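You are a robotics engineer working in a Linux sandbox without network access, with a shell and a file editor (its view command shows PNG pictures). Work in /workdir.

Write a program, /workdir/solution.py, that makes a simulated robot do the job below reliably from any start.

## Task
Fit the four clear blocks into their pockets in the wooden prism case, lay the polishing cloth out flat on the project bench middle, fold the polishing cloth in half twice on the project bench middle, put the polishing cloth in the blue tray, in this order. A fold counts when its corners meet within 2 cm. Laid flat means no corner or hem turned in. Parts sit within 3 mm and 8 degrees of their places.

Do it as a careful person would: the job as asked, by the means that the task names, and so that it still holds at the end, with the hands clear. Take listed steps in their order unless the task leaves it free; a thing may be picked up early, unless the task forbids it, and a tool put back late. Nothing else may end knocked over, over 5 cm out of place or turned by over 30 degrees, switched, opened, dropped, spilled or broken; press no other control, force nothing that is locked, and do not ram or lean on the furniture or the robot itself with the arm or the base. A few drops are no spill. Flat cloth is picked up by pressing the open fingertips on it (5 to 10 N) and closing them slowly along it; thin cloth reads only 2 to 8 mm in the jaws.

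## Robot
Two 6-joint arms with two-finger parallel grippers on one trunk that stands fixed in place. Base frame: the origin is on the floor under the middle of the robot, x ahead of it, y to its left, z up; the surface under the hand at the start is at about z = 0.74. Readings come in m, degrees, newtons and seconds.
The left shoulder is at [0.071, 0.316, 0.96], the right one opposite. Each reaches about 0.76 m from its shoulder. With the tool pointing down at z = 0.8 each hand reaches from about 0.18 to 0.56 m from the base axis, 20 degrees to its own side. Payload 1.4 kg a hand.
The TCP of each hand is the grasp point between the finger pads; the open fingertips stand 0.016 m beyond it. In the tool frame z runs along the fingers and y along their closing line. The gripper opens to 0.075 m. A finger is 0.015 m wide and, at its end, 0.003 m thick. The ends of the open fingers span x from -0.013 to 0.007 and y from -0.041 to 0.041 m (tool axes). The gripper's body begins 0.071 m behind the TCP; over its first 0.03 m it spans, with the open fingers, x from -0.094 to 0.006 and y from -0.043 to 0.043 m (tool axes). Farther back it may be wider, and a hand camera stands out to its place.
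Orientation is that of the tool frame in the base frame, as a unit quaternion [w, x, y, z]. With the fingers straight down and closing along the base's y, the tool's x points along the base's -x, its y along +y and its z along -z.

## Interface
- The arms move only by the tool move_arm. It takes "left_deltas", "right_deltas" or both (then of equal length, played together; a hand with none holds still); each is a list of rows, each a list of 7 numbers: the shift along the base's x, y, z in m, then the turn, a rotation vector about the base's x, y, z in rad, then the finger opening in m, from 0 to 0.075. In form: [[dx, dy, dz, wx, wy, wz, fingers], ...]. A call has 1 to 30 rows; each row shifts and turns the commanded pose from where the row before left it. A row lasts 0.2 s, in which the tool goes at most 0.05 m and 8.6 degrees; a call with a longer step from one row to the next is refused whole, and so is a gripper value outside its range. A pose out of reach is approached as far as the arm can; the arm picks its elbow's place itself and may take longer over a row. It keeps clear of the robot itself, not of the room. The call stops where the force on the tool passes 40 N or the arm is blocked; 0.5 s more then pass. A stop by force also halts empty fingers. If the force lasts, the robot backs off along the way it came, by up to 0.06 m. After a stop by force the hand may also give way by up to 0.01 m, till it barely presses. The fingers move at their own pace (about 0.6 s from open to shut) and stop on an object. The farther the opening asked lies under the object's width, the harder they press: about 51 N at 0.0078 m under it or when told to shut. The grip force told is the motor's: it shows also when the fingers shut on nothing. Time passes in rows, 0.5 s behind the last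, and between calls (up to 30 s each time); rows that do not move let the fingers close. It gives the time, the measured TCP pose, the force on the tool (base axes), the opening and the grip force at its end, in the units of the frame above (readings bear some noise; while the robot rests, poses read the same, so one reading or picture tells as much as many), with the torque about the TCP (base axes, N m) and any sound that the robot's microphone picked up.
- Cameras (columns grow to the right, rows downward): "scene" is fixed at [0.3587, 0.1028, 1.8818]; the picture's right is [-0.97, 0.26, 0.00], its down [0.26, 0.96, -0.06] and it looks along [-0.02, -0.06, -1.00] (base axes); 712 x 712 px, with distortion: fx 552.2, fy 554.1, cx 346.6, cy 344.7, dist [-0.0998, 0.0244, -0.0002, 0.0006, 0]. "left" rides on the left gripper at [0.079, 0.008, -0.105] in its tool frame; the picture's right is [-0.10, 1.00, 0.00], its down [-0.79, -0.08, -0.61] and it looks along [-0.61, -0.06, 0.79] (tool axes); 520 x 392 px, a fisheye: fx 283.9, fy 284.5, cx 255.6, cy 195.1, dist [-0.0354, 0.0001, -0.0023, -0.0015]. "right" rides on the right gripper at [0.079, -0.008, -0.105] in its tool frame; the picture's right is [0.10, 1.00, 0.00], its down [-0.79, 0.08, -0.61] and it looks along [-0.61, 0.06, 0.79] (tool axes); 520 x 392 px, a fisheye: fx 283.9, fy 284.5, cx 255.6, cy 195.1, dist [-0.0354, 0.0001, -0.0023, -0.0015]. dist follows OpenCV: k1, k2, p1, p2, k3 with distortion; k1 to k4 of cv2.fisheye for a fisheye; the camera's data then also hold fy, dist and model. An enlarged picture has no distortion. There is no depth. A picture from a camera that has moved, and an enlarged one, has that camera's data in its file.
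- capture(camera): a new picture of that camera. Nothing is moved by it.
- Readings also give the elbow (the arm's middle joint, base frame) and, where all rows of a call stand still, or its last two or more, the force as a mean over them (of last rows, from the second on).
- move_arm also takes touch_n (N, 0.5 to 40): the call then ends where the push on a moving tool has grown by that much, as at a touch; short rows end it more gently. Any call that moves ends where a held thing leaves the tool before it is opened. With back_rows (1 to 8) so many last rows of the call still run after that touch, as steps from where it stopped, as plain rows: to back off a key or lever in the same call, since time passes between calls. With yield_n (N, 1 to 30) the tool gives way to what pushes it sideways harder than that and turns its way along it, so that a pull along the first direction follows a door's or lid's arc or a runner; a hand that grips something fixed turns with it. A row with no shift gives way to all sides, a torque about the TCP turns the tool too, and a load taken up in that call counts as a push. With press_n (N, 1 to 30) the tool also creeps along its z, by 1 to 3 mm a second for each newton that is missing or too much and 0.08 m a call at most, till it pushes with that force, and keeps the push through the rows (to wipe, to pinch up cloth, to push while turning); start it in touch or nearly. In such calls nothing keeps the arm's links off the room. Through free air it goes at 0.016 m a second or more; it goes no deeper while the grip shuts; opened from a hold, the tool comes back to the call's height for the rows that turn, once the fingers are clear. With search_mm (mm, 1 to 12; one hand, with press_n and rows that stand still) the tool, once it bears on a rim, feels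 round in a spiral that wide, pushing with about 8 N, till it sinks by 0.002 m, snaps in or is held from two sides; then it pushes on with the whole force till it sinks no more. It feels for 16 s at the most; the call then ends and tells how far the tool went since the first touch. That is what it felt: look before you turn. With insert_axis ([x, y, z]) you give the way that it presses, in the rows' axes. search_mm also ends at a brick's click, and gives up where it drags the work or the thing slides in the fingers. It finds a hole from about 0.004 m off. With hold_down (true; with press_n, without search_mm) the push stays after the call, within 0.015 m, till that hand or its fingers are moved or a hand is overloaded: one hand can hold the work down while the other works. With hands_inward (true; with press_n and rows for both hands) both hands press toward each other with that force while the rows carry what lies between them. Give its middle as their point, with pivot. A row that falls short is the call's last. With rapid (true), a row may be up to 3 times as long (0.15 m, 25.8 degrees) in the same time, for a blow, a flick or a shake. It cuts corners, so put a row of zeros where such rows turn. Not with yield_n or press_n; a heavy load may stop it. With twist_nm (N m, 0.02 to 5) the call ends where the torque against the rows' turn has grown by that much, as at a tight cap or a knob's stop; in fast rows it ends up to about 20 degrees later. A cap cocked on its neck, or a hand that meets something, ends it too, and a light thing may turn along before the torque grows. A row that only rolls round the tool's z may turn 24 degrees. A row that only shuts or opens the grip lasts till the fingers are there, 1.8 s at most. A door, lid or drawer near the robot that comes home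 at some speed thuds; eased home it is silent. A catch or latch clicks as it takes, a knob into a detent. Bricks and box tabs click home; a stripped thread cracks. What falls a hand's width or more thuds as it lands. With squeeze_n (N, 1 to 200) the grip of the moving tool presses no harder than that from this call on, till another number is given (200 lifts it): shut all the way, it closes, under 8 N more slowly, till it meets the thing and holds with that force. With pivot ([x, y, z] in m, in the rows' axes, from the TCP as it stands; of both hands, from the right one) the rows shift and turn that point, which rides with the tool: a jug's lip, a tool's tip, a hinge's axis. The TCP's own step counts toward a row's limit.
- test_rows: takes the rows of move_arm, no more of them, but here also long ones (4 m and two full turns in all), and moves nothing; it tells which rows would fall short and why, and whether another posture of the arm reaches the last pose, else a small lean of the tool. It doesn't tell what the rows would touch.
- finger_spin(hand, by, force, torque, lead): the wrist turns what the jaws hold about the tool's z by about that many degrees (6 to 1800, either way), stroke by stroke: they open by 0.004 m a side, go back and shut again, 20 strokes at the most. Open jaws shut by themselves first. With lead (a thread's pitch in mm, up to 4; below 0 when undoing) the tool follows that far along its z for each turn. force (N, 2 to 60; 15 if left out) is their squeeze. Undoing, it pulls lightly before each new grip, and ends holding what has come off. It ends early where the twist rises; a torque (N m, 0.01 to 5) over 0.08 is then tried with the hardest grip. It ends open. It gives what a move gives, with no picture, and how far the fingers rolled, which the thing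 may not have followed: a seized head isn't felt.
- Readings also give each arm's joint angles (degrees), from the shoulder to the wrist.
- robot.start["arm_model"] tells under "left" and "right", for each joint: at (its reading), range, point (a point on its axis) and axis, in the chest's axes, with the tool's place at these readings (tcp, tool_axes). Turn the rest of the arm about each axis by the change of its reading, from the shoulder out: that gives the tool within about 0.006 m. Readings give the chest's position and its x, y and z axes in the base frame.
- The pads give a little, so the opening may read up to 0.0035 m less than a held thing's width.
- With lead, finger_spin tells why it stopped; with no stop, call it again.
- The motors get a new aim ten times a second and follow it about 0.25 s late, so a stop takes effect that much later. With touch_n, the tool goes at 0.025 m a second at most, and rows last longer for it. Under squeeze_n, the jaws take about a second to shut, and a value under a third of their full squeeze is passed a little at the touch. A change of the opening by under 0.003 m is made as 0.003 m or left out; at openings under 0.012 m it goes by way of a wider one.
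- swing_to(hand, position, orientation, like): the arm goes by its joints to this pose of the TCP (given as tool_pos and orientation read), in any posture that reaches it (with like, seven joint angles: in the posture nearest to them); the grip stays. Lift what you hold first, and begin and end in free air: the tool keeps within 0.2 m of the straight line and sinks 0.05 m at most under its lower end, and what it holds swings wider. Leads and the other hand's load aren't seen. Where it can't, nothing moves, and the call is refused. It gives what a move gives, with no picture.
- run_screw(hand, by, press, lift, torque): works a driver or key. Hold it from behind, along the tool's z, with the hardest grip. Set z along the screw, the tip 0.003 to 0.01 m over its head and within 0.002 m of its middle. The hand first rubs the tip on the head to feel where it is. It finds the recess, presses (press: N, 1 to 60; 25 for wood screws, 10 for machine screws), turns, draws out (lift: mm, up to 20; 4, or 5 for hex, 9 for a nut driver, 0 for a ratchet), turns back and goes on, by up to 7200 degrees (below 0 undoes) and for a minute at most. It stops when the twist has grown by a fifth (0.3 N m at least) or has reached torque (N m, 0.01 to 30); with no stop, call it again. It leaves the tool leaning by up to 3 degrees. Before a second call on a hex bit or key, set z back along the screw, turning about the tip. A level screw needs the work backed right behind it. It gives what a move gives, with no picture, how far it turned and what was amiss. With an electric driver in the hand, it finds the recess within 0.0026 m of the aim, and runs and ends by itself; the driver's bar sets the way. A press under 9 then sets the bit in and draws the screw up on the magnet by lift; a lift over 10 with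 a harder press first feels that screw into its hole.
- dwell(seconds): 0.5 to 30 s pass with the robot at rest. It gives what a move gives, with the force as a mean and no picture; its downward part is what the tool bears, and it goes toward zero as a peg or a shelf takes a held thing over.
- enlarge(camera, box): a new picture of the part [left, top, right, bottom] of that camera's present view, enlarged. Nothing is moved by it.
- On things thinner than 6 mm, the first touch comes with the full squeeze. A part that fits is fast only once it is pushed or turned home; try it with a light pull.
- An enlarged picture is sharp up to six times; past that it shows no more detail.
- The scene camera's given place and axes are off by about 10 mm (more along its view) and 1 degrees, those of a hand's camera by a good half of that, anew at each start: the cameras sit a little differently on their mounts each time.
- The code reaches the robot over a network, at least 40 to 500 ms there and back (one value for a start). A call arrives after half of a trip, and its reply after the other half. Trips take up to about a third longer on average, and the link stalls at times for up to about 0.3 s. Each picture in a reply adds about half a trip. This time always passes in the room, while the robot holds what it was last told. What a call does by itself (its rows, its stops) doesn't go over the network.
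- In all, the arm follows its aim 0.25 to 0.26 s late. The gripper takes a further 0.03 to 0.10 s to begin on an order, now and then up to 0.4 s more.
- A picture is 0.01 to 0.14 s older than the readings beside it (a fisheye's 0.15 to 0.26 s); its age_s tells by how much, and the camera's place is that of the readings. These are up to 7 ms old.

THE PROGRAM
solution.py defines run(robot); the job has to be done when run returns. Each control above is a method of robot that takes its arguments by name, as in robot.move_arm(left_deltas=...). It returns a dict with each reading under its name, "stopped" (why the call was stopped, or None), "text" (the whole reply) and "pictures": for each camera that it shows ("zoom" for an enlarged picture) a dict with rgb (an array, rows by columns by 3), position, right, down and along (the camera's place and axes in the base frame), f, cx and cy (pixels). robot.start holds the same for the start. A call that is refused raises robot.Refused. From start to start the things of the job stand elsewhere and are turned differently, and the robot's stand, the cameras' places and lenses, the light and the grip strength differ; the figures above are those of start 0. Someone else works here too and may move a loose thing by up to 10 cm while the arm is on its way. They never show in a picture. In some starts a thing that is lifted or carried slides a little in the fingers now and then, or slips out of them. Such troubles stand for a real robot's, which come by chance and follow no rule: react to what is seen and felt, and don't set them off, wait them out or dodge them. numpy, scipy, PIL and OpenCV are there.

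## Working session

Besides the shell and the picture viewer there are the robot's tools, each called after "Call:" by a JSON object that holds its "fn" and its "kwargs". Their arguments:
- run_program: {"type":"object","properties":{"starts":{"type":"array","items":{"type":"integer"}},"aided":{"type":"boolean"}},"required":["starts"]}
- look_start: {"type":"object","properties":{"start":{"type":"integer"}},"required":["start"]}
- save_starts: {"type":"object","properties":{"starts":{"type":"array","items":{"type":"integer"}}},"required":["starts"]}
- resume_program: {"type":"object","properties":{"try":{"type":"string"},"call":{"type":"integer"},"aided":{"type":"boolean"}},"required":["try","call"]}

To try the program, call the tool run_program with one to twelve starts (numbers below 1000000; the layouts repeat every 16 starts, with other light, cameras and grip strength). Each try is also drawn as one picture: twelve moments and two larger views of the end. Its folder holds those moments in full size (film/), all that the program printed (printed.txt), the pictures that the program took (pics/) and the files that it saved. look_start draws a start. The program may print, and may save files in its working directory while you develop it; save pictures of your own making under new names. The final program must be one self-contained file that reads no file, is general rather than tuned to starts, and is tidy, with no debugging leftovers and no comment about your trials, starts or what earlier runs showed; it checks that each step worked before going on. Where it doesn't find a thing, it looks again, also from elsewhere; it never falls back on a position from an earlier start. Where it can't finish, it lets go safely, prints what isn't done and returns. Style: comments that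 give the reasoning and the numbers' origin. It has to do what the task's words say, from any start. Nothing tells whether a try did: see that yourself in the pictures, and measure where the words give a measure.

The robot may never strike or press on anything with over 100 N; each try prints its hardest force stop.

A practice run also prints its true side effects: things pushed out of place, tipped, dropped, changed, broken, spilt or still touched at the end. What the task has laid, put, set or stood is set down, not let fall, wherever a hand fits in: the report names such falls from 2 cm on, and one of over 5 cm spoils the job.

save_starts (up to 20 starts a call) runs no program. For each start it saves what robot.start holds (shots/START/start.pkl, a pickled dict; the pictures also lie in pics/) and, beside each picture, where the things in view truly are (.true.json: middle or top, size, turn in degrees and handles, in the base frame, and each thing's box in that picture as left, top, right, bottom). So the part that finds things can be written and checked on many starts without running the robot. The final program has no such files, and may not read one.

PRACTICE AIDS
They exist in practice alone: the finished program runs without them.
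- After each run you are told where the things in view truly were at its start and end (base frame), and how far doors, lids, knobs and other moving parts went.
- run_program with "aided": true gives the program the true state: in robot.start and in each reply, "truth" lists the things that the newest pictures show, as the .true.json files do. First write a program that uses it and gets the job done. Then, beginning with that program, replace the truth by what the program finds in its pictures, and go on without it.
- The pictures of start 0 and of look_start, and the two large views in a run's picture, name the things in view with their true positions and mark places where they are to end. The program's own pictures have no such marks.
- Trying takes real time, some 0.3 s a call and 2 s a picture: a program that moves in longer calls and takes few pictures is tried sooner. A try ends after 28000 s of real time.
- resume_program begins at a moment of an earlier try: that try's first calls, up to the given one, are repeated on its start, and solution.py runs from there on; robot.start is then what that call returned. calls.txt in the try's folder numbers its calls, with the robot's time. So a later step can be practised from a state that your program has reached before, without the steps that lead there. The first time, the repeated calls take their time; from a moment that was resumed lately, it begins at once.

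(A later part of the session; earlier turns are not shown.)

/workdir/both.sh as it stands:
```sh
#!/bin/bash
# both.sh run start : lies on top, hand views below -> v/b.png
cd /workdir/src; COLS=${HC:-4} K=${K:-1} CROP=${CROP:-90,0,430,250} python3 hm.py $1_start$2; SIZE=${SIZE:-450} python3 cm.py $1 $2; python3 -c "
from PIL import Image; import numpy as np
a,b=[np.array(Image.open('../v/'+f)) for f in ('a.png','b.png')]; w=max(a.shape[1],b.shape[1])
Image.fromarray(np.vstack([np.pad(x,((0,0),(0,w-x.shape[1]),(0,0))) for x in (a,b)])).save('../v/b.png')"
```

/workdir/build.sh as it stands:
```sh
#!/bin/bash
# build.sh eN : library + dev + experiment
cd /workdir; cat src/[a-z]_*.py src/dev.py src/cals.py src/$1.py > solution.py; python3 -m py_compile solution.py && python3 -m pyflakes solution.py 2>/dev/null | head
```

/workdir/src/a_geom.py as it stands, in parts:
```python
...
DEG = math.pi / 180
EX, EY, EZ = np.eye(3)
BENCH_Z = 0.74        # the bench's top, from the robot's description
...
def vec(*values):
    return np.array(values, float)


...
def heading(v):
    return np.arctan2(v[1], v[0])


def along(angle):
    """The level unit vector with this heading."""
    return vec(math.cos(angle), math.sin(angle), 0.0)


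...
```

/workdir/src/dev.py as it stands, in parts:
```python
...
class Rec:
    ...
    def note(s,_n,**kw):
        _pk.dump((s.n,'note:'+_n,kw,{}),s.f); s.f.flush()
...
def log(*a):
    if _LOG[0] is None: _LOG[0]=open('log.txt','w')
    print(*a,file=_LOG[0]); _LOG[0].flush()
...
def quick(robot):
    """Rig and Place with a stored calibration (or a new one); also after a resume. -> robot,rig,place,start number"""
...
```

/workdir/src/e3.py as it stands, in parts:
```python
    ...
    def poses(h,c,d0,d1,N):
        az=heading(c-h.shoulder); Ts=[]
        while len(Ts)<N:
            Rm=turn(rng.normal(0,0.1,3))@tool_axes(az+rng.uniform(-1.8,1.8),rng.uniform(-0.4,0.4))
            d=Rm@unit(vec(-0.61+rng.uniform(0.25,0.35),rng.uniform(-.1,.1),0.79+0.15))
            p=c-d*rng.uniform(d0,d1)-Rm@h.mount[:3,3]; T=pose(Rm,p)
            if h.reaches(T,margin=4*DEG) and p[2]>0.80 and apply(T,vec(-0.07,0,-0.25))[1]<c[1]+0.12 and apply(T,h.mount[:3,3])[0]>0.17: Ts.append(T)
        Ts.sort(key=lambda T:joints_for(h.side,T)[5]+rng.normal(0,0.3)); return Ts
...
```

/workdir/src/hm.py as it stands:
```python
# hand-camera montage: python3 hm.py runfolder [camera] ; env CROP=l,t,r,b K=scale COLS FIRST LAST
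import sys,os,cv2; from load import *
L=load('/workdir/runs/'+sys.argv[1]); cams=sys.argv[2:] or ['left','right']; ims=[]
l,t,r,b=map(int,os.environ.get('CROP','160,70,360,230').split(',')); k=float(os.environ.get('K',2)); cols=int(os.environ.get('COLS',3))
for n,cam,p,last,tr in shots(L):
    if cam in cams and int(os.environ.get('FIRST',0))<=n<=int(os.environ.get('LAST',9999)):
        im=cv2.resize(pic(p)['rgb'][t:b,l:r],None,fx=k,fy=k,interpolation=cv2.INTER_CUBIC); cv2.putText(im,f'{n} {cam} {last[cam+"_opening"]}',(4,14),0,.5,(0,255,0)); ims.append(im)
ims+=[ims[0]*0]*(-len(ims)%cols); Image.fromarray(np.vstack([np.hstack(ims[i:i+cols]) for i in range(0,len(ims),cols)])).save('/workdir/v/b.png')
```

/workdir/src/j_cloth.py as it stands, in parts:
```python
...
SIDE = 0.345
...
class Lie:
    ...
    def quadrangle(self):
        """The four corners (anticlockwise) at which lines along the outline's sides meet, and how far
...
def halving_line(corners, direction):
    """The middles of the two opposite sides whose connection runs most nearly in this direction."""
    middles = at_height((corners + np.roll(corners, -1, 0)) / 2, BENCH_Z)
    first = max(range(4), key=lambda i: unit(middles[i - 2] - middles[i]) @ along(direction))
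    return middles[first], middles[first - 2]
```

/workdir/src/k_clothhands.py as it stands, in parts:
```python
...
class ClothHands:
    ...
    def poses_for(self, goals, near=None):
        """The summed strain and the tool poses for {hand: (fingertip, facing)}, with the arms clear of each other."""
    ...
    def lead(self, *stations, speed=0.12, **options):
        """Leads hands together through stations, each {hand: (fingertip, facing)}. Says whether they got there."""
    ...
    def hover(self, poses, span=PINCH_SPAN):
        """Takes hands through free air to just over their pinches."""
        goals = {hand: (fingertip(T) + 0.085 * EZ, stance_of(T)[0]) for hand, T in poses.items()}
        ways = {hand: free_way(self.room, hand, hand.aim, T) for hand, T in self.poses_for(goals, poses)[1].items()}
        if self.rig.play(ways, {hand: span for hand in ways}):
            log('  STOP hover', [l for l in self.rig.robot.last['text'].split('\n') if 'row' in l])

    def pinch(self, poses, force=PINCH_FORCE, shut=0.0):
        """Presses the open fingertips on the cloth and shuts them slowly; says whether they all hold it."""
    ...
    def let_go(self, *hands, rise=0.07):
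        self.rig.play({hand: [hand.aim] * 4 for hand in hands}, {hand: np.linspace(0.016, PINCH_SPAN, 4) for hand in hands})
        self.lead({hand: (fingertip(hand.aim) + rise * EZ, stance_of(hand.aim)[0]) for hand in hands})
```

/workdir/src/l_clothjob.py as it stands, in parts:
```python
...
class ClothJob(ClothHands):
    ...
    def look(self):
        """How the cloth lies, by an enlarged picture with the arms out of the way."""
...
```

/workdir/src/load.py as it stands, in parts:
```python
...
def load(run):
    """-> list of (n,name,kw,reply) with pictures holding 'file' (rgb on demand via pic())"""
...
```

```bash
cd /workdir; cat src/e_room.py; sed -n 35,92p src/h_setup.py; grep -n "^def \|^class \|^[A-Z_]* =" src/g_plan.py src/c_fit.py src/f_blocks.py src/d_calib.py
```

```text
# ---------------------------------------------------------------------------
# Keeping clear of the room
# ---------------------------------------------------------------------------

class Room:
    """The bench, the wall at its left end, and what stands on the bench, as prisms by name."""

    def __init__(self, front, left):
        self.front, self.left = front, left
        self.things = {}

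    def clearance(self, points, ignore=(), bench=True):
        """How far the nearest of the points stays from all that (3 cm counts as far)."""
        shelf = np.maximum(self.front + 0.48 - points[:, 0], BENCH_Z + 0.51 - points[:, 2]).min()
        least = min(0.03, shelf, self.left - 0.01 - points[:, 1].max(), points[:, 2].min() - BENCH_Z if bench else 1)
        low, high = points.min(0) - 0.03, points.max(0) + 0.03
        for name, (prism, T) in self.things.items():
            if name not in ignore and np.all(np.abs(T[:2, 3] - (low + high)[:2] / 2) < (high - low)[:2] / 2 + prism.radius):
                least = min(least, prism.distance(apply(inverse(T), points)).min())
        return least

    def within(self, name, point):
        """How far a point lies inside a thing's outline, seen from above (below 0: outside)."""
        if name not in self.things:
            return -1.0
        prism, T = self.things[name]
        return -outside_by(prism.outline, apply(inverse(T), point))

    def body_clearance(self, hand, T):
        """The same for the hand's body and camera, and for the wrist, which is 9 cm thick."""
        frames = link_frames(hand.joints(T))
        wrist = np.array([apply(frames[2], JOINT_POINTS[3]), apply(frames[3], JOINT_POINTS[4])]) * vec(1, hand.sign, 1)
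        return self.clearance(np.r_[apply(T, HAND_BODY), wrist + 0.045 * EY, wrist - 0.045 * EZ])

    def in_free_air(self, T):
        """Whether the whole hand is a hand's width over the bench, and off the wall."""
        points = apply(T, np.concatenate([HAND_BODY] + fingers_at(OPEN)))
        return points[:, 2].min() > BENCH_Z + 0.095 and points[:, 1].max() < self.left - 0.04


def resting_pose(hand, inward=False):
    """Close to the trunk, where the arm hides nothing in the bench's middle and is out of the other's
    way. Turned inward, the left arm uncovers the board too."""
    side = -hand.sign if inward else hand.sign
    return pose(tool_axes(side * (75 if side < 0 else 55) * DEG), (0.13, hand.shoulder[1] + side * 0.21, 0.98))


def free_way(room, hand, A, B):
    """A way through free air from A to B: direct if that is clear, else by way of a high pose
    in front of the shoulder."""
    for stops in ([B], [pose(tool_axes(-20 * DEG), hand.shoulder + vec(0.28, -0.08, 0)), B]):
        way = []
        for T in stops:
            way += sweep(hand, way[-1] if way else A, T)
        lowest = min(apply(T, HAND_BODY)[:, 2].min() for T in (A, B))
        farthest = max(apply(T, HAND_BODY)[:, 1].max() for T in (A, B))
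        points = np.concatenate([apply(T, HAND_BODY) for T in way])
        if (points[:, 2].min() > min(lowest - 0.01, BENCH_Z + 0.095)
                and points[:, 1].max() < max(farthest + 0.003, room.left - 0.04)):
            break
    return eased(A, way)


def viewpoints_round(room, hand, target, distances):
    """Tool poses in free air from which the hand's camera sees the target."""
    poses = []
    for facing in heading(target - hand.shoulder) + np.arange(-100, 101, 25) * DEG:
        for lean in vec(-35, -15, 5, 25) * DEG:
            for roll in vec(-15, 0, 15) * DEG:
                for distance in distances:
                    T = viewpoint(hand, target, distance, tool_axes(facing, lean) @ turn(EX * roll))
                    if room.in_free_air(T) and hand.reaches(T, margin=5 * DEG):
                        poses.append(T)
    return poses
        way = free_way(self.room, hand, hand.aim, T)
        return self.rig.play({hand: way}, None if grip is None else {hand: grip}) is None

    def park(self, board_in_view=False):
        """Takes both hands to their resting poses, the right one first if the left is to turn inward."""
        goals = {hand: resting_pose(hand, board_in_view and hand is self.rig.left) for hand in self.rig.hands[::-1]}
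        for attempt in range(3):
            ways = {hand: free_way(self.room, hand, hand.aim, T) for hand, T in goals.items()
                    if np.linalg.norm(gap(hand.aim, T)[:3]) > 0.03}
            if attempt or board_in_view:
                for hand, way in ways.items():
                    self.rig.play({hand: way})
            elif ways:
                self.rig.play(ways)

    def bench_map(self, view, z=BENCH_Z + 0.02):
        """The bench within the arms' reach, as a map, with its log colours less the bare bench's."""
        room = self.room
        plan = Plan(view, (room.front - 0.04, room.left - 1.2), (room.front + 0.66, room.left), 0.002, z)
        logs = np.log(cv2.GaussianBlur(plan.rgb, (0, 0), 1) + 8)
        plan.bare = np.median(logs[plan.seen & (plan.xy[..., 0] > room.front + 0.03)], 0)
        plan.logs = logs - plan.bare
        return plan

    def find(self, shape, view=None):
        """The case, tray or board by the scene camera: its pose and an enlarged view, or None."""
        view, room = view or self.rig.look(), self.room
        yaws = np.arange(0, {CASE: 360, TRAY: 90, BOARD: 180}[shape], 6) * DEG
        roughs = search_for(view, shape, (room.front - 0.08, room.left - 1.25), (room.front + 0.66, room.left + 0.04), yaws)
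        T = max((fit_shape(shape, rough, [view], (0.01, 0.006, 0.004), LEVEL) for rough in roughs[:3]), key=lambda fit: fit[1])[0]
        zoom = self.rig.look(None, ball(T[:3, 3], shape.radius + 0.025))
        T, share = sight(zoom, shape, T, 0.02)
        log('find', THING_NAMES[shape], T[:3, 3], yaw_of(T) / DEG, share)
        return (T, zoom) if share > 0.4 else None

    def enter(self, shape, T):
        """Notes where the case, tray or board stands."""
        T = level_pose(*T[:2, 3], BENCH_Z, yaw_of(T))
        self.room.things[THING_NAMES[shape]] = (CASE.box if shape is CASE else shape, T)
        return T

    def pose_of(self, shape):
        return self.room.things[THING_NAMES[shape]][1]

    def study(self, shape, visits):
        """Sightings of a thing for the calibration; `visits` lists (hand, how many views, from how far).
        They are taken again if the thing was moved meanwhile."""
        found = self.find(shape) or self.find(shape)
        for _ in range(3):
            if not found:
                break
            T, view = found
            sightings = [(None, view, shape, inverse(view.T) @ T)]
            T = self.enter(shape, T)
            for hand, count, distances in visits:
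                poses = viewpoints_round(self.room, hand, T[:3, 3], distances)
                for outlook in spread_out(hand, poses, count) if poses else []:
                    self.travel(hand, outlook)
src/g_plan.py:7:PAD = vec(0.0004, 0, 0.009)     # the middle of the pad's last 14 mm (tool axes)
src/g_plan.py:8:EVEN_LEAN = 18 * DEG            # at this lean the wedge of a finger stands symmetric
src/g_plan.py:9:CARRY_HEIGHT = 0.046            # over the blocks on the board, and low enough for a slip to do no harm
src/g_plan.py:11:TIP_LEVEL = -BLOCK_HEIGHT / 2 + 0.0135
src/g_plan.py:15:JAW_LINES = {
src/g_plan.py:27:def grasps_for(name):
src/g_plan.py:51:def way_out(T):
src/g_plan.py:56:def lowest_of(name, T):
src/g_plan.py:60:def pose_cost(room, hand, T, opening, ignore):
src/g_plan.py:81:class Planner:
src/c_fit.py:8:def arc(radius, first, last, pieces):
src/c_fit.py:13:def rectangle(length, width):
src/c_fit.py:17:def sides_of(polygon):
src/c_fit.py:24:def outside_by(polygon, points):
src/c_fit.py:30:def widened(polygon, by):
src/c_fit.py:36:def at_height(points, z):
src/c_fit.py:40:def round_the_rim(polygon, spacing):
src/c_fit.py:51:def warmth(rgb):
src/c_fit.py:56:def lack_of_tint(rgb):
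src/c_fit.py:61:def darkness(rgb):
src/c_fit.py:65:class Prism:
src/c_fit.py:97:OUTLINES = {                  # about each block's centre of mass
src/c_fit.py:105:def block_shape(name, spacing=0.002):
src/c_fit.py:111:BLOCKS = {name: block_shape(name) for name in OUTLINES}
src/c_fit.py:112:SYMMETRY = {"triangle": 3, "half-round": 1, "oblong": 2, "round": 16}
src/c_fit.py:115:class CaseShape:
src/c_fit.py:149:TRAY = Prism(np.concatenate([arc(0.01, 90 * i, 90 * i + 90, 3) + corner
src/c_fit.py:152:BOARD = Prism(rectangle(0.18, 0.145), 0, BOARD_HEIGHT, 0.004, cue=lambda rgb: -warmth(rgb))
src/c_fit.py:155:def edge_hits(view, shape, T, reach, shift):
src/c_fit.py:184:LEVEL = vec(1, 1, 1e-5, 1e-5, 1e-5, 1)      # spreads for a thing that can only slide on the bench
src/c_fit.py:185:FREE = np.ones(6)
src/c_fit.py:188:def fit_shape(shape, T, views, reaches, spreads=FREE, axes=np.eye(3)):
src/c_fit.py:218:class Plan:
src/c_fit.py:254:def yaw_of(T):
src/c_fit.py:258:def search_for(view, shape, low, high, yaws, scales=(1.0,)):
src/c_fit.py:276:def find_bench_corner(view):
src/f_blocks.py:8:COARSE_BLOCKS = {name: block_shape(name, 0.0065) for name in BLOCKS}
src/f_blocks.py:11:def top_of(name):
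src/f_blocks.py:18:BLOCK_TOPS = {name: top_of(name) for name in BLOCKS}
src/f_blocks.py:21:def tint_steps(view, blur):
src/f_blocks.py:30:def outline_scores(prism, R, p, views, steps):
src/f_blocks.py:52:def resting_guesses(name, spot, levels, count, random):
src/f_blocks.py:65:def best_pose(name, R, p, views, stages, random, spreads=FREE, axes=np.eye(3)):
src/f_blocks.py:79:def stages_for(views, spot, blurs=(0.003, 0.0015, 0.0008)):
src/f_blocks.py:84:def upright(T):
src/f_blocks.py:89:def identify(names, spot, levels, views, random):
src/d_calib.py:9:FREE_SIGHT = vec(-math.sin(20 * DEG), 0, math.cos(20 * DEG))
src/d_calib.py:12:def viewpoint(hand, target, distance, axes):
src/d_calib.py:17:def ball(middle, radius):
src/d_calib.py:21:def spread_out(hand, poses, count):
src/d_calib.py:30:def sight(view, shape, T, doubt):
src/d_calib.py:40:def calibrate(rig, things, sightings):
```

```bash
cd /workdir; for r in 020 022 023 025 026 030 031; do echo "#### $r"; cat runs/${r}_*/log.txt | cut -c1-230 | head -24; done; tail -40 src/e23b.py | cut -c1-220
```

```text
#### 020
4 flat open 0.94 share 0.99 top 0.756 corners [ 0.643  0.253  0.741  0.307  0.273  0.746  0.291 -0.068  0.754  0.627 -0.08   0.741] sides [0.3334 0.3366 0.3415 0.3365] diag [0.4766 0.4765]
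strain [(np.float64(0.7), 0), (np.float64(16.3), 3.141592653589793)]
   7 right shut [-1.4  1.1  2.1 -0.1 -0.1  0.2] F [ 0.15  0.78 11.7 ] 0.0062 [87. 10.]
   7 left shut [-3.9 -0.5 -1.4  0.3  0.9  0.1] F [ 0.11  0.49 11.6 ] 0.005 [87. 10.]
   up [0.0018, 0.0018]
hang 0.0017 0.0018
21 fold1 open 0.5 share 0.52 top 0.756 corners [ 0.647  0.081  0.741  0.642  0.085  0.741  0.324 -0.062  0.741  0.329 -0.072  0.743] sides [0.3529 0.0064 0.3503 0.0114] diag [0.3532 0.3502]
rect [0.4611 0.0816 0.74  ] 115.27345657348633 0.35645249485969543 0.17930546402931213
strain [(np.float64(5.8), 0), (np.float64(1.2), 3.141592653589793)]
   25 right shut [-0.7  0.6  2.  -0.5 -0.2 -0.1] F [-0.65 -0.79 12.02] 0.0034 [115.  28.]
   25 left shut [-2.6  1.4 -2.3  0.6  0.5  0.5] F [-0.86  1.   12.46] 0.0024 [-65.  35.]
   up [0.0034, 0.0023]
hang 0.0023 0.0033
37 fold2 open 0.26 share 0.27 top 0.769 corners [ 0.484 -0.008  0.746  0.496  0.004  0.746  0.491  0.005  0.744  0.469 -0.015  0.741] sides [0.0173 0.017  0.0055 0.0299] diag [0.0149 0.0334]
end 37 368.42837381362915
#### 022
4 fold1 open 0.5 share 0.52 top 0.756 corners [ 0.647  0.081  0.741  0.642  0.085  0.741  0.324 -0.062  0.741  0.329 -0.072  0.743] sides [0.3529 0.0064 0.3503 0.0114] diag [0.3532 0.3502]
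rect [0.4611 0.0816 0.74  ] 115.27345657348633 0.35645249485969543 0.17930546402931213
strain [(np.float64(5.8), 0), (np.float64(1.2), 3.141592653589793)]
   8 right shut [ 1.4  0.7  3.1  0.4 -0.2 -0.3] F [-0.16 -0.36 12.17] 0.008 [115.  28.]
   8 left shut [ 0.5  0.6 -0.8  0.3 -0.1  0.5] F [-0.53  0.64 11.48] 0.0064 [-65.  35.]
   up [0.0028, 0.002]
hang 0.002 0.0027
20 fold2 open 0.26 share 0.27 top 0.757 corners [ 0.491 -0.012  0.747  0.49  -0.006  0.746  0.486 -0.008  0.746  0.465 -0.025  0.741] sides [0.0297 0.0062 0.0045 0.0275] diag [0.0065 0.0318]
end 20 177.77576637268066
#### 023
4 fold1 open 0.5 share 0.52 top 0.756 corners [ 0.647  0.081  0.741  0.642  0.085  0.741  0.324 -0.062  0.741  0.329 -0.072  0.743] sides [0.3529 0.0064 0.3503 0.0114] diag [0.3532 0.3502]
rect [0.4611 0.0816 0.74  ] 115.27345657348633 0.35645249485969543 0.17930546402931213
strain [(np.float64(5.8), 0), (np.float64(1.2), 3.141592653589793)]
   8 right shut [-1.9 -0.   1.3 -0.5  0.3 -0.2] F [ 0.11 -0.08 12.02] 0.0028 [115.  28.]
   8 left shut [-1.7  2.4 -2.3  0.9  0.5  0.6] F [-0.45  0.97 12.29] 0.0021 [-65.  35.]
   up [0.0028, 0.0021]
hang 0.0021 0.0028
    [0.6276 0.0026 0.9019] [ 0.653 -0.012  0.757  0.651  0.008  0.751  0.65   0.001  0.752  0.627 -0.021  0.768]
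    [ 0.5749 -0.0018  0.8678] [ 0.639 -0.019  0.741  0.641  0.     0.741  0.629 -0.007  0.751  0.572 -0.016  0.741]
    [ 0.5038 -0.0047  0.8498] [ 0.588 -0.015  0.75   0.59   0.     0.747  0.575 -0.003  0.753  0.555 -0.028  0.741]
    [ 0.4257 -0.0001  0.8067] [ 0.549 -0.006  0.752  0.552  0.007  0.748  0.538  0.003  0.753  0.518 -0.021  0.741]
    [ 0.3387 -0.0012  0.7509] [ 0.489 -0.003  0.749  0.491  0.006  0.747  0.489 -0.001  0.747  0.47  -0.019  0.741]
25 fold2 open 0.25 share 0.26 top 0.761 corners [ 0.489 -0.004  0.748  0.491  0.005  0.747  0.489 -0.001  0.747  0.47  -0.019  0.741] sides [0.0252 0.0093 0.0063 0.0269] diag [0.0032 0.0324]
end 25 255.99852633476257
#### 025
4 fold1 open 0.5 share 0.52 top 0.756 corners [ 0.647  0.081  0.741  0.642  0.085  0.741  0.324 -0.062  0.741  0.329 -0.072  0.743] sides [0.3529 0.0064 0.3503 0.0114] diag [0.3532 0.3502]
rect [0.4611 0.0816 0.74  ] 115.27345657348633 0.35645249485969543 0.17930546402931213
  STOP pinch stopped in row 14 (left hand): the held thing left the tool; the commanded pose is now the measured one
   9 right shut [-1.  -0.2  2.  -0.6  0.  -0.1] F [ 0.36  0.75 11.55] 0.009 8.7 [115.  28.]
   9 left shut [-3.3  1.9 -2.4  1.   0.5 -0. ] F [-0.52  0.12 11.99] 0.0065 0.4 [-65.  37.]
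   up [0.0078, 0.0064]
grasp [0.3, 0.0]
    11 up op [0.0064, 0.0078] C [ 0.626  0.081  0.741  0.622  0.084  0.741  0.347 -0.055  0.741  0.358 -0.063  0.741] 0-1 [ 4. -3.  0.] 3-2 [11. -8.  0.]
grasp [0.3, 0.2]
    14 hang op [0.0064, 0.0079] C [0.526 0.014 0.749 0.499 0.066 0.746 0.419 0.037 0.741 0.482 0.002 0.761] 0-1 [ 27. -52.   3.] 3-2 [ 63. -35.  20.]
    17 laid op [0.0064, 0.0079] C [ 0.495 -0.02   0.741  0.549  0.132  0.744  0.459  0.099  0.741  0.454 -0.018  0.741] 0-1 [ -54. -152.   -3.] 3-2 [  -5. -117.    0.]
23 fold2 open 0.34 share 0.35 top 0.77 corners [ 0.494 -0.022  0.741  0.55   0.133  0.744  0.459  0.099  0.741  0.454 -0.019  0.741] sides [0.0401 0.1648 0.0972 0.1181] diag [0.126  0.1798]
end 23 172.1068937778473
#### 026
4 fold1 open 0.5 share 0.52 top 0.756 corners [ 0.647  0.081  0.741  0.642  0.085  0.741  0.324 -0.062  0.741  0.329 -0.072  0.743] sides [0.3529 0.0064 0.3503 0.0114] diag [0.3532 0.3502]
rect [0.4611 0.0816 0.74  ] 115.27345657348633 0.35645249485969543 0.17930546402931213
   8 right shut [-1.1  0.9  1.5 -0.4  0.  -0.3] F [ 0.42 -0.11 12.18] 0.0028 9.9 [115.  30.]
   8 left shut [-3.3  1.7 -2.4  0.6  0.9  0.5] F [-1.13  0.85 12.66] 0.0024 15.3 [-65.  37.]
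   up [0.0028, 0.0024]
grasp [15.0, 9.5]
    10 up op [0.0024, 0.0028] C [ 0.626  0.081  0.741  0.621  0.084  0.741  0.344 -0.052  0.741  0.351 -0.06   0.741] 0-1 [ 5. -3.  0.] 3-2 [ 7. -8.  0.]
grasp [15.2, 10.3]
    13 hang op [0.0024, 0.0028] C [0.498 0.017 0.744 0.488 0.024 0.742 0.478 0.03  0.744 0.475 0.001 0.765] 0-1 [10. -7.  2.] 3-2 [ -3. -29.  21.]
    16 laid op [0.0024, 0.0029] C [ 0.495 -0.023  0.741  0.494 -0.016  0.741  0.486 -0.004  0.741  0.465 -0.023  0.741] 0-1 [ 1. -7.  0.] 3-2 [-21. -19.   0.]
22 fold2 open 0.27 share 0.27 top 0.757 corners [ 0.495 -0.023  0.741  0.494 -0.016  0.741  0.486 -0.004  0.741  0.465 -0.023  0.741] sides [0.03   0.0071 0.0144 0.0283] diag [0.021  0.0298]
end 22 205.0851480960846
#### 030
4 fold1 open 0.5 share 0.52 top 0.756 corners [ 0.647  0.081  0.741  0.642  0.085  0.741  0.324 -0.062  0.741  0.329 -0.072  0.743] sides [0.3529 0.0064 0.3503 0.0114] diag [0.3532 0.3502]
rect [0.4611 0.0816 0.74  ] 115.27345657348633 0.35645249485969543 0.17930546402931213
   8 right shut [-0.8  1.8  3.3  0.4 -0.1  0. ] F [-0.77 -0.12  6.19] 0.0073 8.1 [115.  28.]
   8 left shut [-2.1  1.7 -1.8  0.5  0.5  0.4] F [-0.81  0.41  5.92] 0.0016 45.1 [-65.  33.]
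   up [0.0025, 0.0016]
grasp [45.1, 47.0]
    10 up op [0.0016, 0.0025] C [ 0.626  0.087  0.741  0.623  0.09   0.741  0.348 -0.058  0.741  0.362 -0.065  0.741] 0-1 [ 3. -3.  0.] 3-2 [14. -7.  0.]
grasp [45.3, 47.8]
    13 hang op [0.0016, 0.0025] C [ 0.5    0.025  0.755  0.501  0.025  0.748  0.504  0.016  0.751  0.489 -0.016  0.768] 0-1 [-1.  0.  7.] 3-2 [-15. -32.  17.]
    16 laid op [0.0016, 0.0025] C [ 0.489 -0.003  0.746  0.492 -0.004  0.744  0.487 -0.016  0.75   0.465 -0.035  0.741] 0-1 [-3.  1.  2.] 3-2 [-22. -19.  -9.]
22 fold2 open 0.27 share 0.27 top 0.77 corners [ 0.489 -0.002  0.745  0.492 -0.004  0.744  0.488 -0.015  0.75   0.466 -0.035  0.741] sides [0.0404 0.0037 0.0132 0.0311] diag [0.014  0.0406]
end 22 117.8033516407013
#### 031
4 flat open 0.94 share 0.99 top 0.756 corners [ 0.643  0.253  0.741  0.307  0.273  0.746  0.291 -0.068  0.754  0.627 -0.08   0.741] sides [0.3334 0.3366 0.3415 0.3365] diag [0.4766 0.4765]
   7 right shut [-2.   0.5  1.1  0.   0.1  0.1] F [0.18 0.73 8.94] 0.0019 51.1 [87. 10.]
   7 left shut [-2.6 -1.5 -1.8  0.2  0.4  0.1] F [ 0.04 -0.01  8.12] 0.0019 50.6 [87. 10.]
   up [0.0018, 0.0019]
    10 hang op [0.0019, 0.0018] C [ 0.489  0.262  0.765  0.484  0.262  0.774  0.428 -0.067  0.773  0.466 -0.083  0.776] 0-1 [ 5.  0. -9.] 3-2 [ 38. -16.   3.]
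18 fold1 open 0.5 share 0.52 top 0.764 corners [0.539 0.267 0.742 0.535 0.274 0.744 0.239 0.092 0.752 0.24  0.076 0.74 ] sides [0.3548 0.0083 0.3476 0.02  ] diag [0.3475 0.3553]
rect [0.4346 0.1184 0.74  ] 121.95435905456542 0.35712188482284546 0.17913638055324554
   22 right shut [ 0.6  0.1  3.1 -0.  -0.2 -0.2] F [-0.75 -1.03  7.55] 0.0026 32.9 [117.  38.]
   22 left shut [-2.8  1.5 -2.1  0.5  0.6  0.2] F [-0.41  0.37  7.33] 0.0019 35.6 [-58.  33.]
   up [0.0026, 0.0019]
    25 hang op [0.0019, 0.0026] C [0.448 0.154 0.741 0.392 0.18  0.76  0.36  0.162 0.768 0.395 0.129 0.741] 0-1 [ 56. -26. -19.] 3-2 [ 35. -33. -27.]
32 fold2 open 0.29 share 0.3 top 0.771 corners [0.519 0.078 0.747 0.483 0.143 0.742 0.452 0.144 0.745 0.501 0.086 0.741] sides [0.0206 0.0745 0.0312 0.076 ] diag [0.0941 0.0598]
end 32 291.1405222415924
def tr(rig,tag,hand=None):
    rig.look(hand or rig.right); C=np.array(rig.robot.truth['polishing cloth']['own_corners'])
    log('   ',rig.robot.n,tag,'op',[h.opening for h in rig.hands],'C',((C-C.mean(0))*1e3).round().ravel(),'max',(cdist(C,C).max()*1e3).round(1),C.mean(0))
def corner_carry(place,ch,hand,lie,C,facing_off,inset,jaw,to,to_dir,floor=0.0):
    rig=place.rig
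    box=cv2.boxPoints(cv2.minAreaRect(lie.rim.astype(np.float32))).astype(float)
    tip=box[np.argmax(np.linalg.norm(box-C[:,:2].mean(0),axis=1))]; inward=unit(box.mean(0)-tip); a=heading(inward)
    p=vec(*(tip+inward*inset),BENCH_Z); ch.facing_play=12*DEG
    st,G=ch.poses_for({hand:(p,a+facing_off)}); rig.robot.note('pair',G=list(G.values())); log('strain',st,a/DEG)
    off=wrap(stance_of(G[hand])[0]-a)
    ch.hover(G,jaw); ch.pinch(G,8); tr(rig,'up',hand)
    hang=0.245-inset; d=along(to_dir); end=to+d*(0.1225-inset)+EZ*floor; f=to_dir+math.pi+off; ch.facing_play=20*DEG
    ch.lead({hand:(p+EZ*0.1+vec(*inward,0)*0.03,a+off)},{hand:(p+EZ*(hang+0.04)+vec(*inward,0)*0.12,a+off)}); tr(rig,'hang',hand)
    ch.lead({hand:(end-d*(hang+0.04)+EZ*(hang+0.05),f)},{hand:(end-d*(hang+0.04)+EZ*(hang+0.005),f)},{hand:(end-d*(hang-0.02)+EZ*(hang-0.025),f)},{hand:(end-d*0.02+EZ*0.02,f)},{hand:(end+EZ*0.004,f)}); tr(rig,'laid',hand
    rig.play({hand:[hand.aim]*5},{hand:np.linspace(0.02,0.05,5)}); ch.lead({hand:(fingertip(hand.aim)+0.07*EZ,f)})
def run(robot):
    robot,rig,place,s=quick(robot); L,R=rig.hands; room=place.room; ch=ClothHands(place)
    try:
        lie,C=cloth_look(place,'fold2')
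        corner_carry(place,ch,L,lie,C,0,0.032,0.07,vec(0.42,0.06,BENCH_Z),180*DEG)
        lie,C=cloth_look(place,'relaid'); tr(rig,'relaid')
        T=place.find(TRAY)[0]; yaw=wrap(yaw_of(T),math.pi/2)
        corner_carry(place,ch,R,lie,C,0,0.032,0.07,vec(*T[:2,3],BENCH_Z),yaw+225*DEG,0.003)
        lie,C=cloth_look(place,'tray'); tr(rig,'tray')
    except Exception:
        import traceback; log(traceback.format_exc())
    log('end',robot.n,_tm.time()-robot.t0)
```

```bash
cd /workdir/src; python3 - <<'E'
from load import *
L=load('/workdir/runs/035_start5')
for n,name,kw,r in L:
    for t in r.get('truth',[]):
        if t['name']=='polishing cloth' and n in (0,137): print(t)
E
ls ../runs/026_*/pics ../runs/030_*/pics | grep png; CROP=130,0,390,260 K=1.9 COLS=4 python3 hm.py $(basename ../runs/026_*); cp ../v/b.png ../v/c.png; CROP=130,0,390,260 K=1.9 COLS=4 python3 hm.py $(basename ../runs/030_*);  CROP=130,0,390,260 K=1.9 COLS=4 python3 -c "
from PIL import Image; import numpy as np
a,b=[np.array(Image.open('../v/'+f)) for f in ('c.png','b.png')]
Image.fromarray(np.vstack([a,b])).save('../v/b.png')"
```

```text
{'name': 'polishing cloth', 'centre': [0.446, 0.064, 0.765], 'corners': [[0.464, -0.075, 0.757], [0.492, 0.178, 0.745], [0.422, 0.172, 0.76], [0.422, -0.05, 0.749]], 'top_z': 0.818, 'own_corners': [[0.435, 0.18, 0.741], [0.478, 0.1, 0.741], [0.422, -0.05, 0.749], [0.41, 0.113, 0.775]], 'lies_open': 0.16}
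{'name': 'polishing cloth', 'centre': [0.457, 0.092, 0.742], 'corners': [[0.29, -0.089, 0.741], [0.632, -0.065, 0.741], [0.626, 0.27, 0.745], [0.279, 0.257, 0.741]], 'top_z': 0.751, 'own_corners': [[0.29, -0.089, 0.741], [0.632, -0.065, 0.741], [0.626, 0.27, 0.745], [0.279, 0.257, 0.741]], 'lies_open': 0.97}
137_zoom.png
139_scene.png
140_left.png
141_right.png
144_scene.png
145_zoom.png
152_right.png
153_left.png
155_right.png
156_left.png
158_right.png
159_left.png
164_scene.png
165_zoom.png
137_zoom.png
139_scene.png
140_left.png
141_right.png
144_scene.png
145_zoom.png
152_right.png
153_left.png
155_right.png
156_left.png
158_right.png
159_left.png
164_scene.png
165_zoom.png
```

View /workdir/v/b.png

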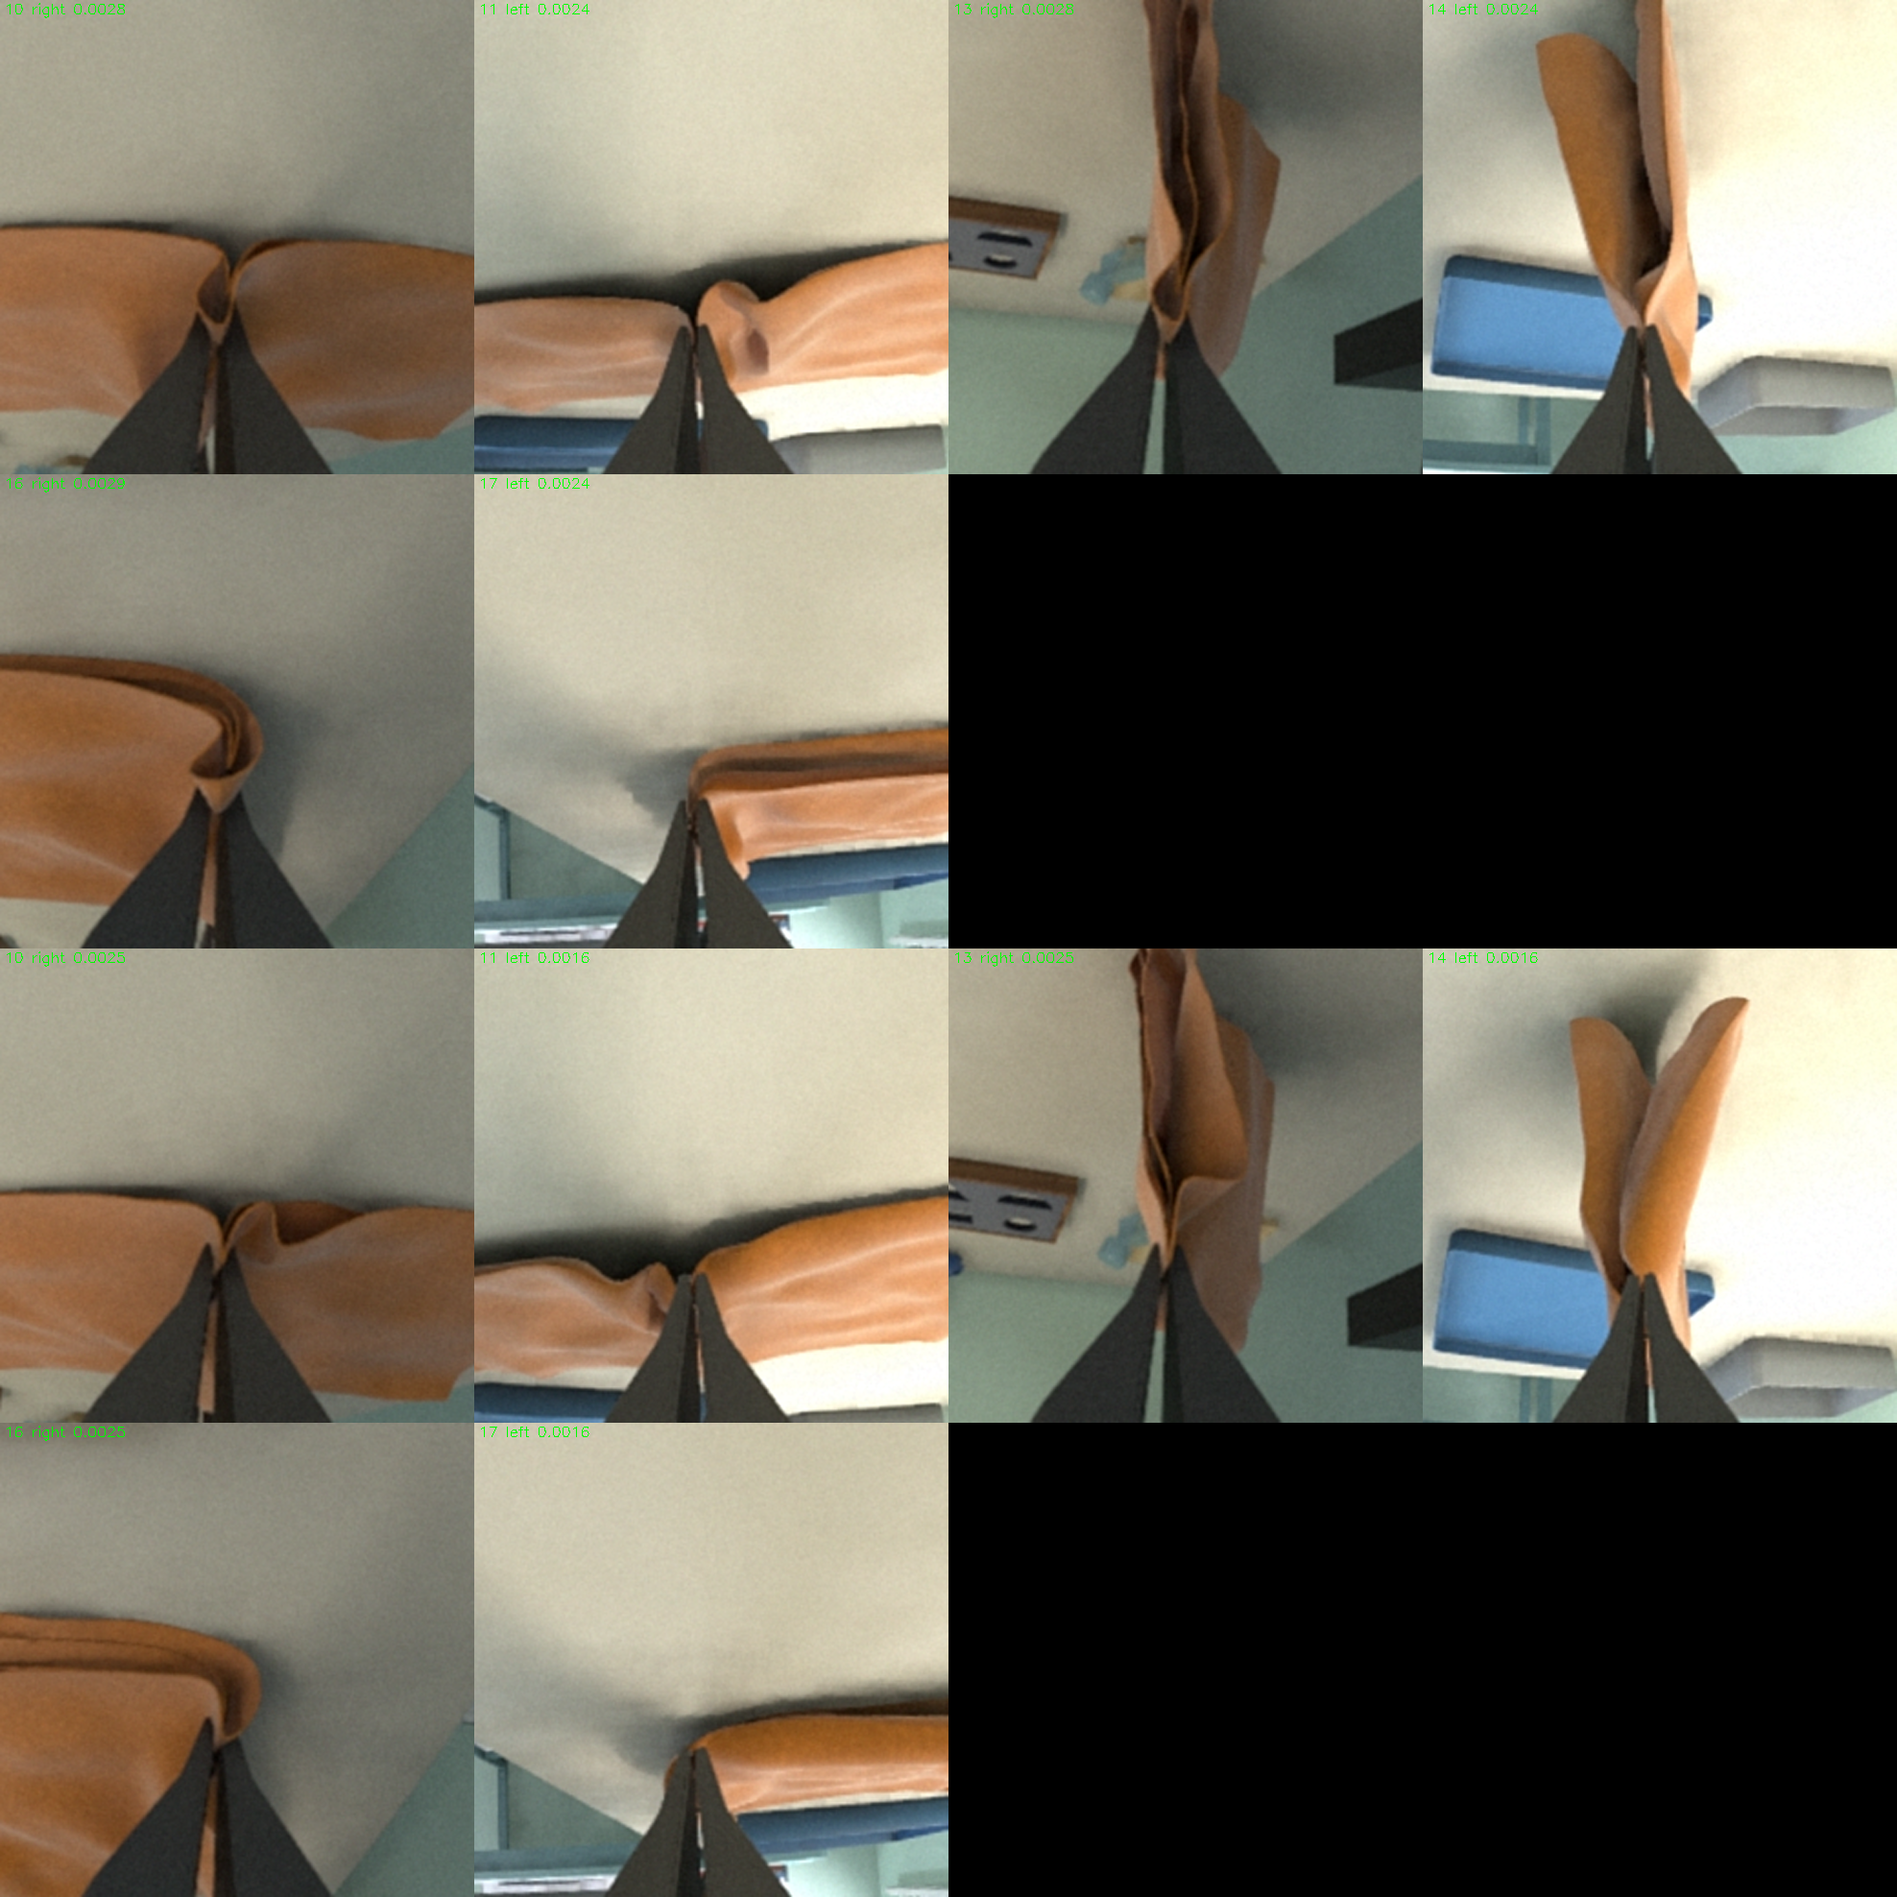

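```bash
cd /workdir
cat mk.sh; cat > src/e27b.py <<'E'
def tr(rig,tag,u,hand=None):
    rig.look(hand or rig.right); C=np.array(rig.robot.truth['polishing cloth']['own_corners']); D=cdist(C,C)*1e3
    R=np.array([along(u),along(u-math.pi/2),EZ]); f=lambda a,b:(R@(C[a]-C[b])*1e3).round().astype(int).tolist()
    log('   ',rig.robot.n,tag,'op',[h.opening for h in rig.hands],'0-1',f(0,1),'3-2',f(3,2),'1-2',f(1,2),'d01,23,12,03,02,13',np.array([D[0,1],D[2,3],D[1,2],D[0,3],D[0,2],D[1,3]]).round())
def fold2(job,force,jaws,insets,way=1):
    rig=job.rig; hands=(job.right,job.left); job.tag='fold1'
    corners,_=job.look().quadrangle(); ends=halving_line(corners,107*DEG); angle=heading(ends[1]-ends[0]); u=angle-math.pi/2
    tr(rig,'before',u)
    a,b=ends[0]+along(angle)*insets[0],ends[1]-along(angle)*insets[1]; middle=(a+b)/2; span=np.linalg.norm(b-a)
    def station(point,z,angle): return {hand:(point+EZ*z+along(angle)*hand.sign*span/2,angle+turned) for hand,turned in zip(hands,(0,math.pi))}
    job.facing_play=8*DEG; strain,poses=job.poses_for(station(middle,0,angle)); rig.robot.note('pair',G=list(poses.values()))
    job.hover(poses,jaws); job.pinch(poses,force); tr(rig,'up',u); rig.look(job.left)
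    job.facing_play=20*DEG; hang=SIDE/2-jaws/2; d=105*DEG; onward=along(d+math.pi/2)*way; end=vec(0.42,0.08,BENCH_Z)+onward*(SIDE/4-jaws/2)
    job.lead(station(middle,hang+0.03,angle)); tr(rig,'hang',u); rig.look(job.left)
    job.lead(station(end-onward*(hang*1.25+0.05),hang+0.035,d),station(end-onward*hang*1.25,hang-0.003,d),station(end-onward*0.02,0.02,d),station(end,0.007,d))
    job.let_go(*hands); job.tag='fold2'; job.look(); tr(rig,'done',15*DEG)
def run(robot):
    robot,rig,place,s=quick(robot); job=ClothJob(place)
    try: GO(job)
    except Exception:
        import traceback; log(traceback.format_exc())
    log('end',robot.n,_tm.time()-robot.t0)
E
cat > mk.sh <<'E'
#!/bin/bash
# mk.sh eN 'python line' : library + eNb.py + line
cd /workdir; (cat src/$1b.py; echo "$2") > src/$1.py; ./build.sh $1
E
./mk.sh e27 'GO=lambda job: fold2(job,20,0.054,(0.017,0.017))'; ls runs | grep 020
```

```text
#!/bin/bash
# mk.sh eN 'python line' : builds solution.py from cx.py + eNb.py + the line
cd /workdir; (cat src/cx.py src/$1b.py; echo "$2") > src/$1.py; ./build.sh $1; python3 -c "import ast;ast.parse(open('solution.py').read())"; date
020_start0
```

Call:
{"fn": "resume_program", "kwargs": {"try": "020_start0", "call": 104, "aided": true}}

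```text
start 0: the program ran to its end; ended at 363 s after 26 calls; force stops 0; side effects: none; picture: runs/036_start0/film.png
truly, at the start (base frame, m): wooden prism case middle [0.608, 0.378, 0.75], turned 172.0 degrees; triangular prism middle [0.346, 0.395, 0.765], turned -70.0 degrees; half-round block middle [0.266, 0.523, 0.754], turned -86.0 degrees; oblong block middle [0.436, 0.367, 0.765], turned -126.0 degrees; round block middle [0.458, 0.475, 0.759], turned -96.0 degrees; polishing cloth middle [0.446, 0.063, 0.764], its own corners [[0.435, 0.18, 0.741], [0.477, 0.101, 0.741], [0.435, -0.082, 0.741], [0.411, 0.116, 0.776]], 17% lying open; cloth tray top [0.451, -0.242, 0.744], turned -96.0 degrees; prism board middle [0.369, 0.438, 0.746], turned -90.0 degrees; blue tray middle [0.451, -0.242, 0.752], turned -96.0 degrees
truly, at the end (base frame, m): wooden prism case middle [0.608, 0.378, 0.75], turned 172.0 degrees; triangular prism middle [0.346, 0.395, 0.765], turned -70.0 degrees; half-round block middle [0.266, 0.523, 0.754], turned -86.0 degrees; oblong block middle [0.436, 0.367, 0.765], turned -126.0 degrees; round block middle [0.458, 0.475, 0.759], turned -96.0 degrees; polishing cloth middle [0.417, 0.076, 0.745], its own corners [[0.531, 0.02, 0.741], [0.525, 0.041, 0.742], [0.502, 0.014, 0.747], [0.499, 0.009, 0.741]], 26% lying open; project bench middle top [0.49, 0.108, 0.74], turned -90.0 degrees; cloth tray top [0.451, -0.242, 0.744], turned -96.0 degrees; prism board middle [0.369, 0.438, 0.746], turned -90.0 degrees
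```

```bash
cd /workdir; cat runs/036_start0/log.txt | cut -c1-220; CROP=130,0,390,260 K=1.6 HC=6 ./both.sh 036 0
```

```text
4 == fold1 share 0.52 quad [176. 356. 173. 350.] flaw 6 open 0.5 top 0.756 mid [0.486 0.008] d01,23,12,03,02,13 [  6.  11. 350. 353. 353. 350.] 
    5 before op [0.0397, 0.0398] 0-1 [3, 6, 0] 3-2 [0, 11, 2] 1-2 [350, 7, 0] d01,23,12,03,02,13 [  6.  11. 350. 353. 353. 350.]
   9 right shut [-4.  -2.  -0.3 -1.7  0.4 -0.5] F [-0.71 -0.34 22.46] 0.006 9.9 [114.  26.]
   9 left shut [-6.3  5.3 -5.4  1.8  1.5  1.1] F [-1.38  1.85 24.46] 0.0081 5.3 [-64.  37.]
   up [0.0026, 0.0021]
    11 up op [0.0021, 0.0026] 0-1 [2, 4, 0] 3-2 [3, 9, 3] 1-2 [305, -1, 0] d01,23,12,03,02,13 [  5.  10. 305. 304. 307. 302.]
    14 hang op [0.0021, 0.0026] 0-1 [2, 8, 3] 3-2 [-19, 11, 7] 1-2 [23, 0, -7] d01,23,12,03,02,13 [ 8. 23. 24. 45. 27. 45.]
21 == fold2 share 0.27 quad [174. 168. 177. 191.] flaw 5 open 0.26 top 0.771 mid [0.514 0.021] d01,23,12,03,02,13 [22.  8. 36. 34. 30. 41.] C [[17, -1, -2], [11, 20, -1], [-12, -7, 4], [-15, -12, -2]] 
    22 done op [0.0401, 0.0396] 0-1 [0, 22, -1] 3-2 [-4, 4, -6] 1-2 [29, -20, -5] d01,23,12,03,02,13 [22.  8. 36. 34. 30. 41.]
end 22 173.12273454666138
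```

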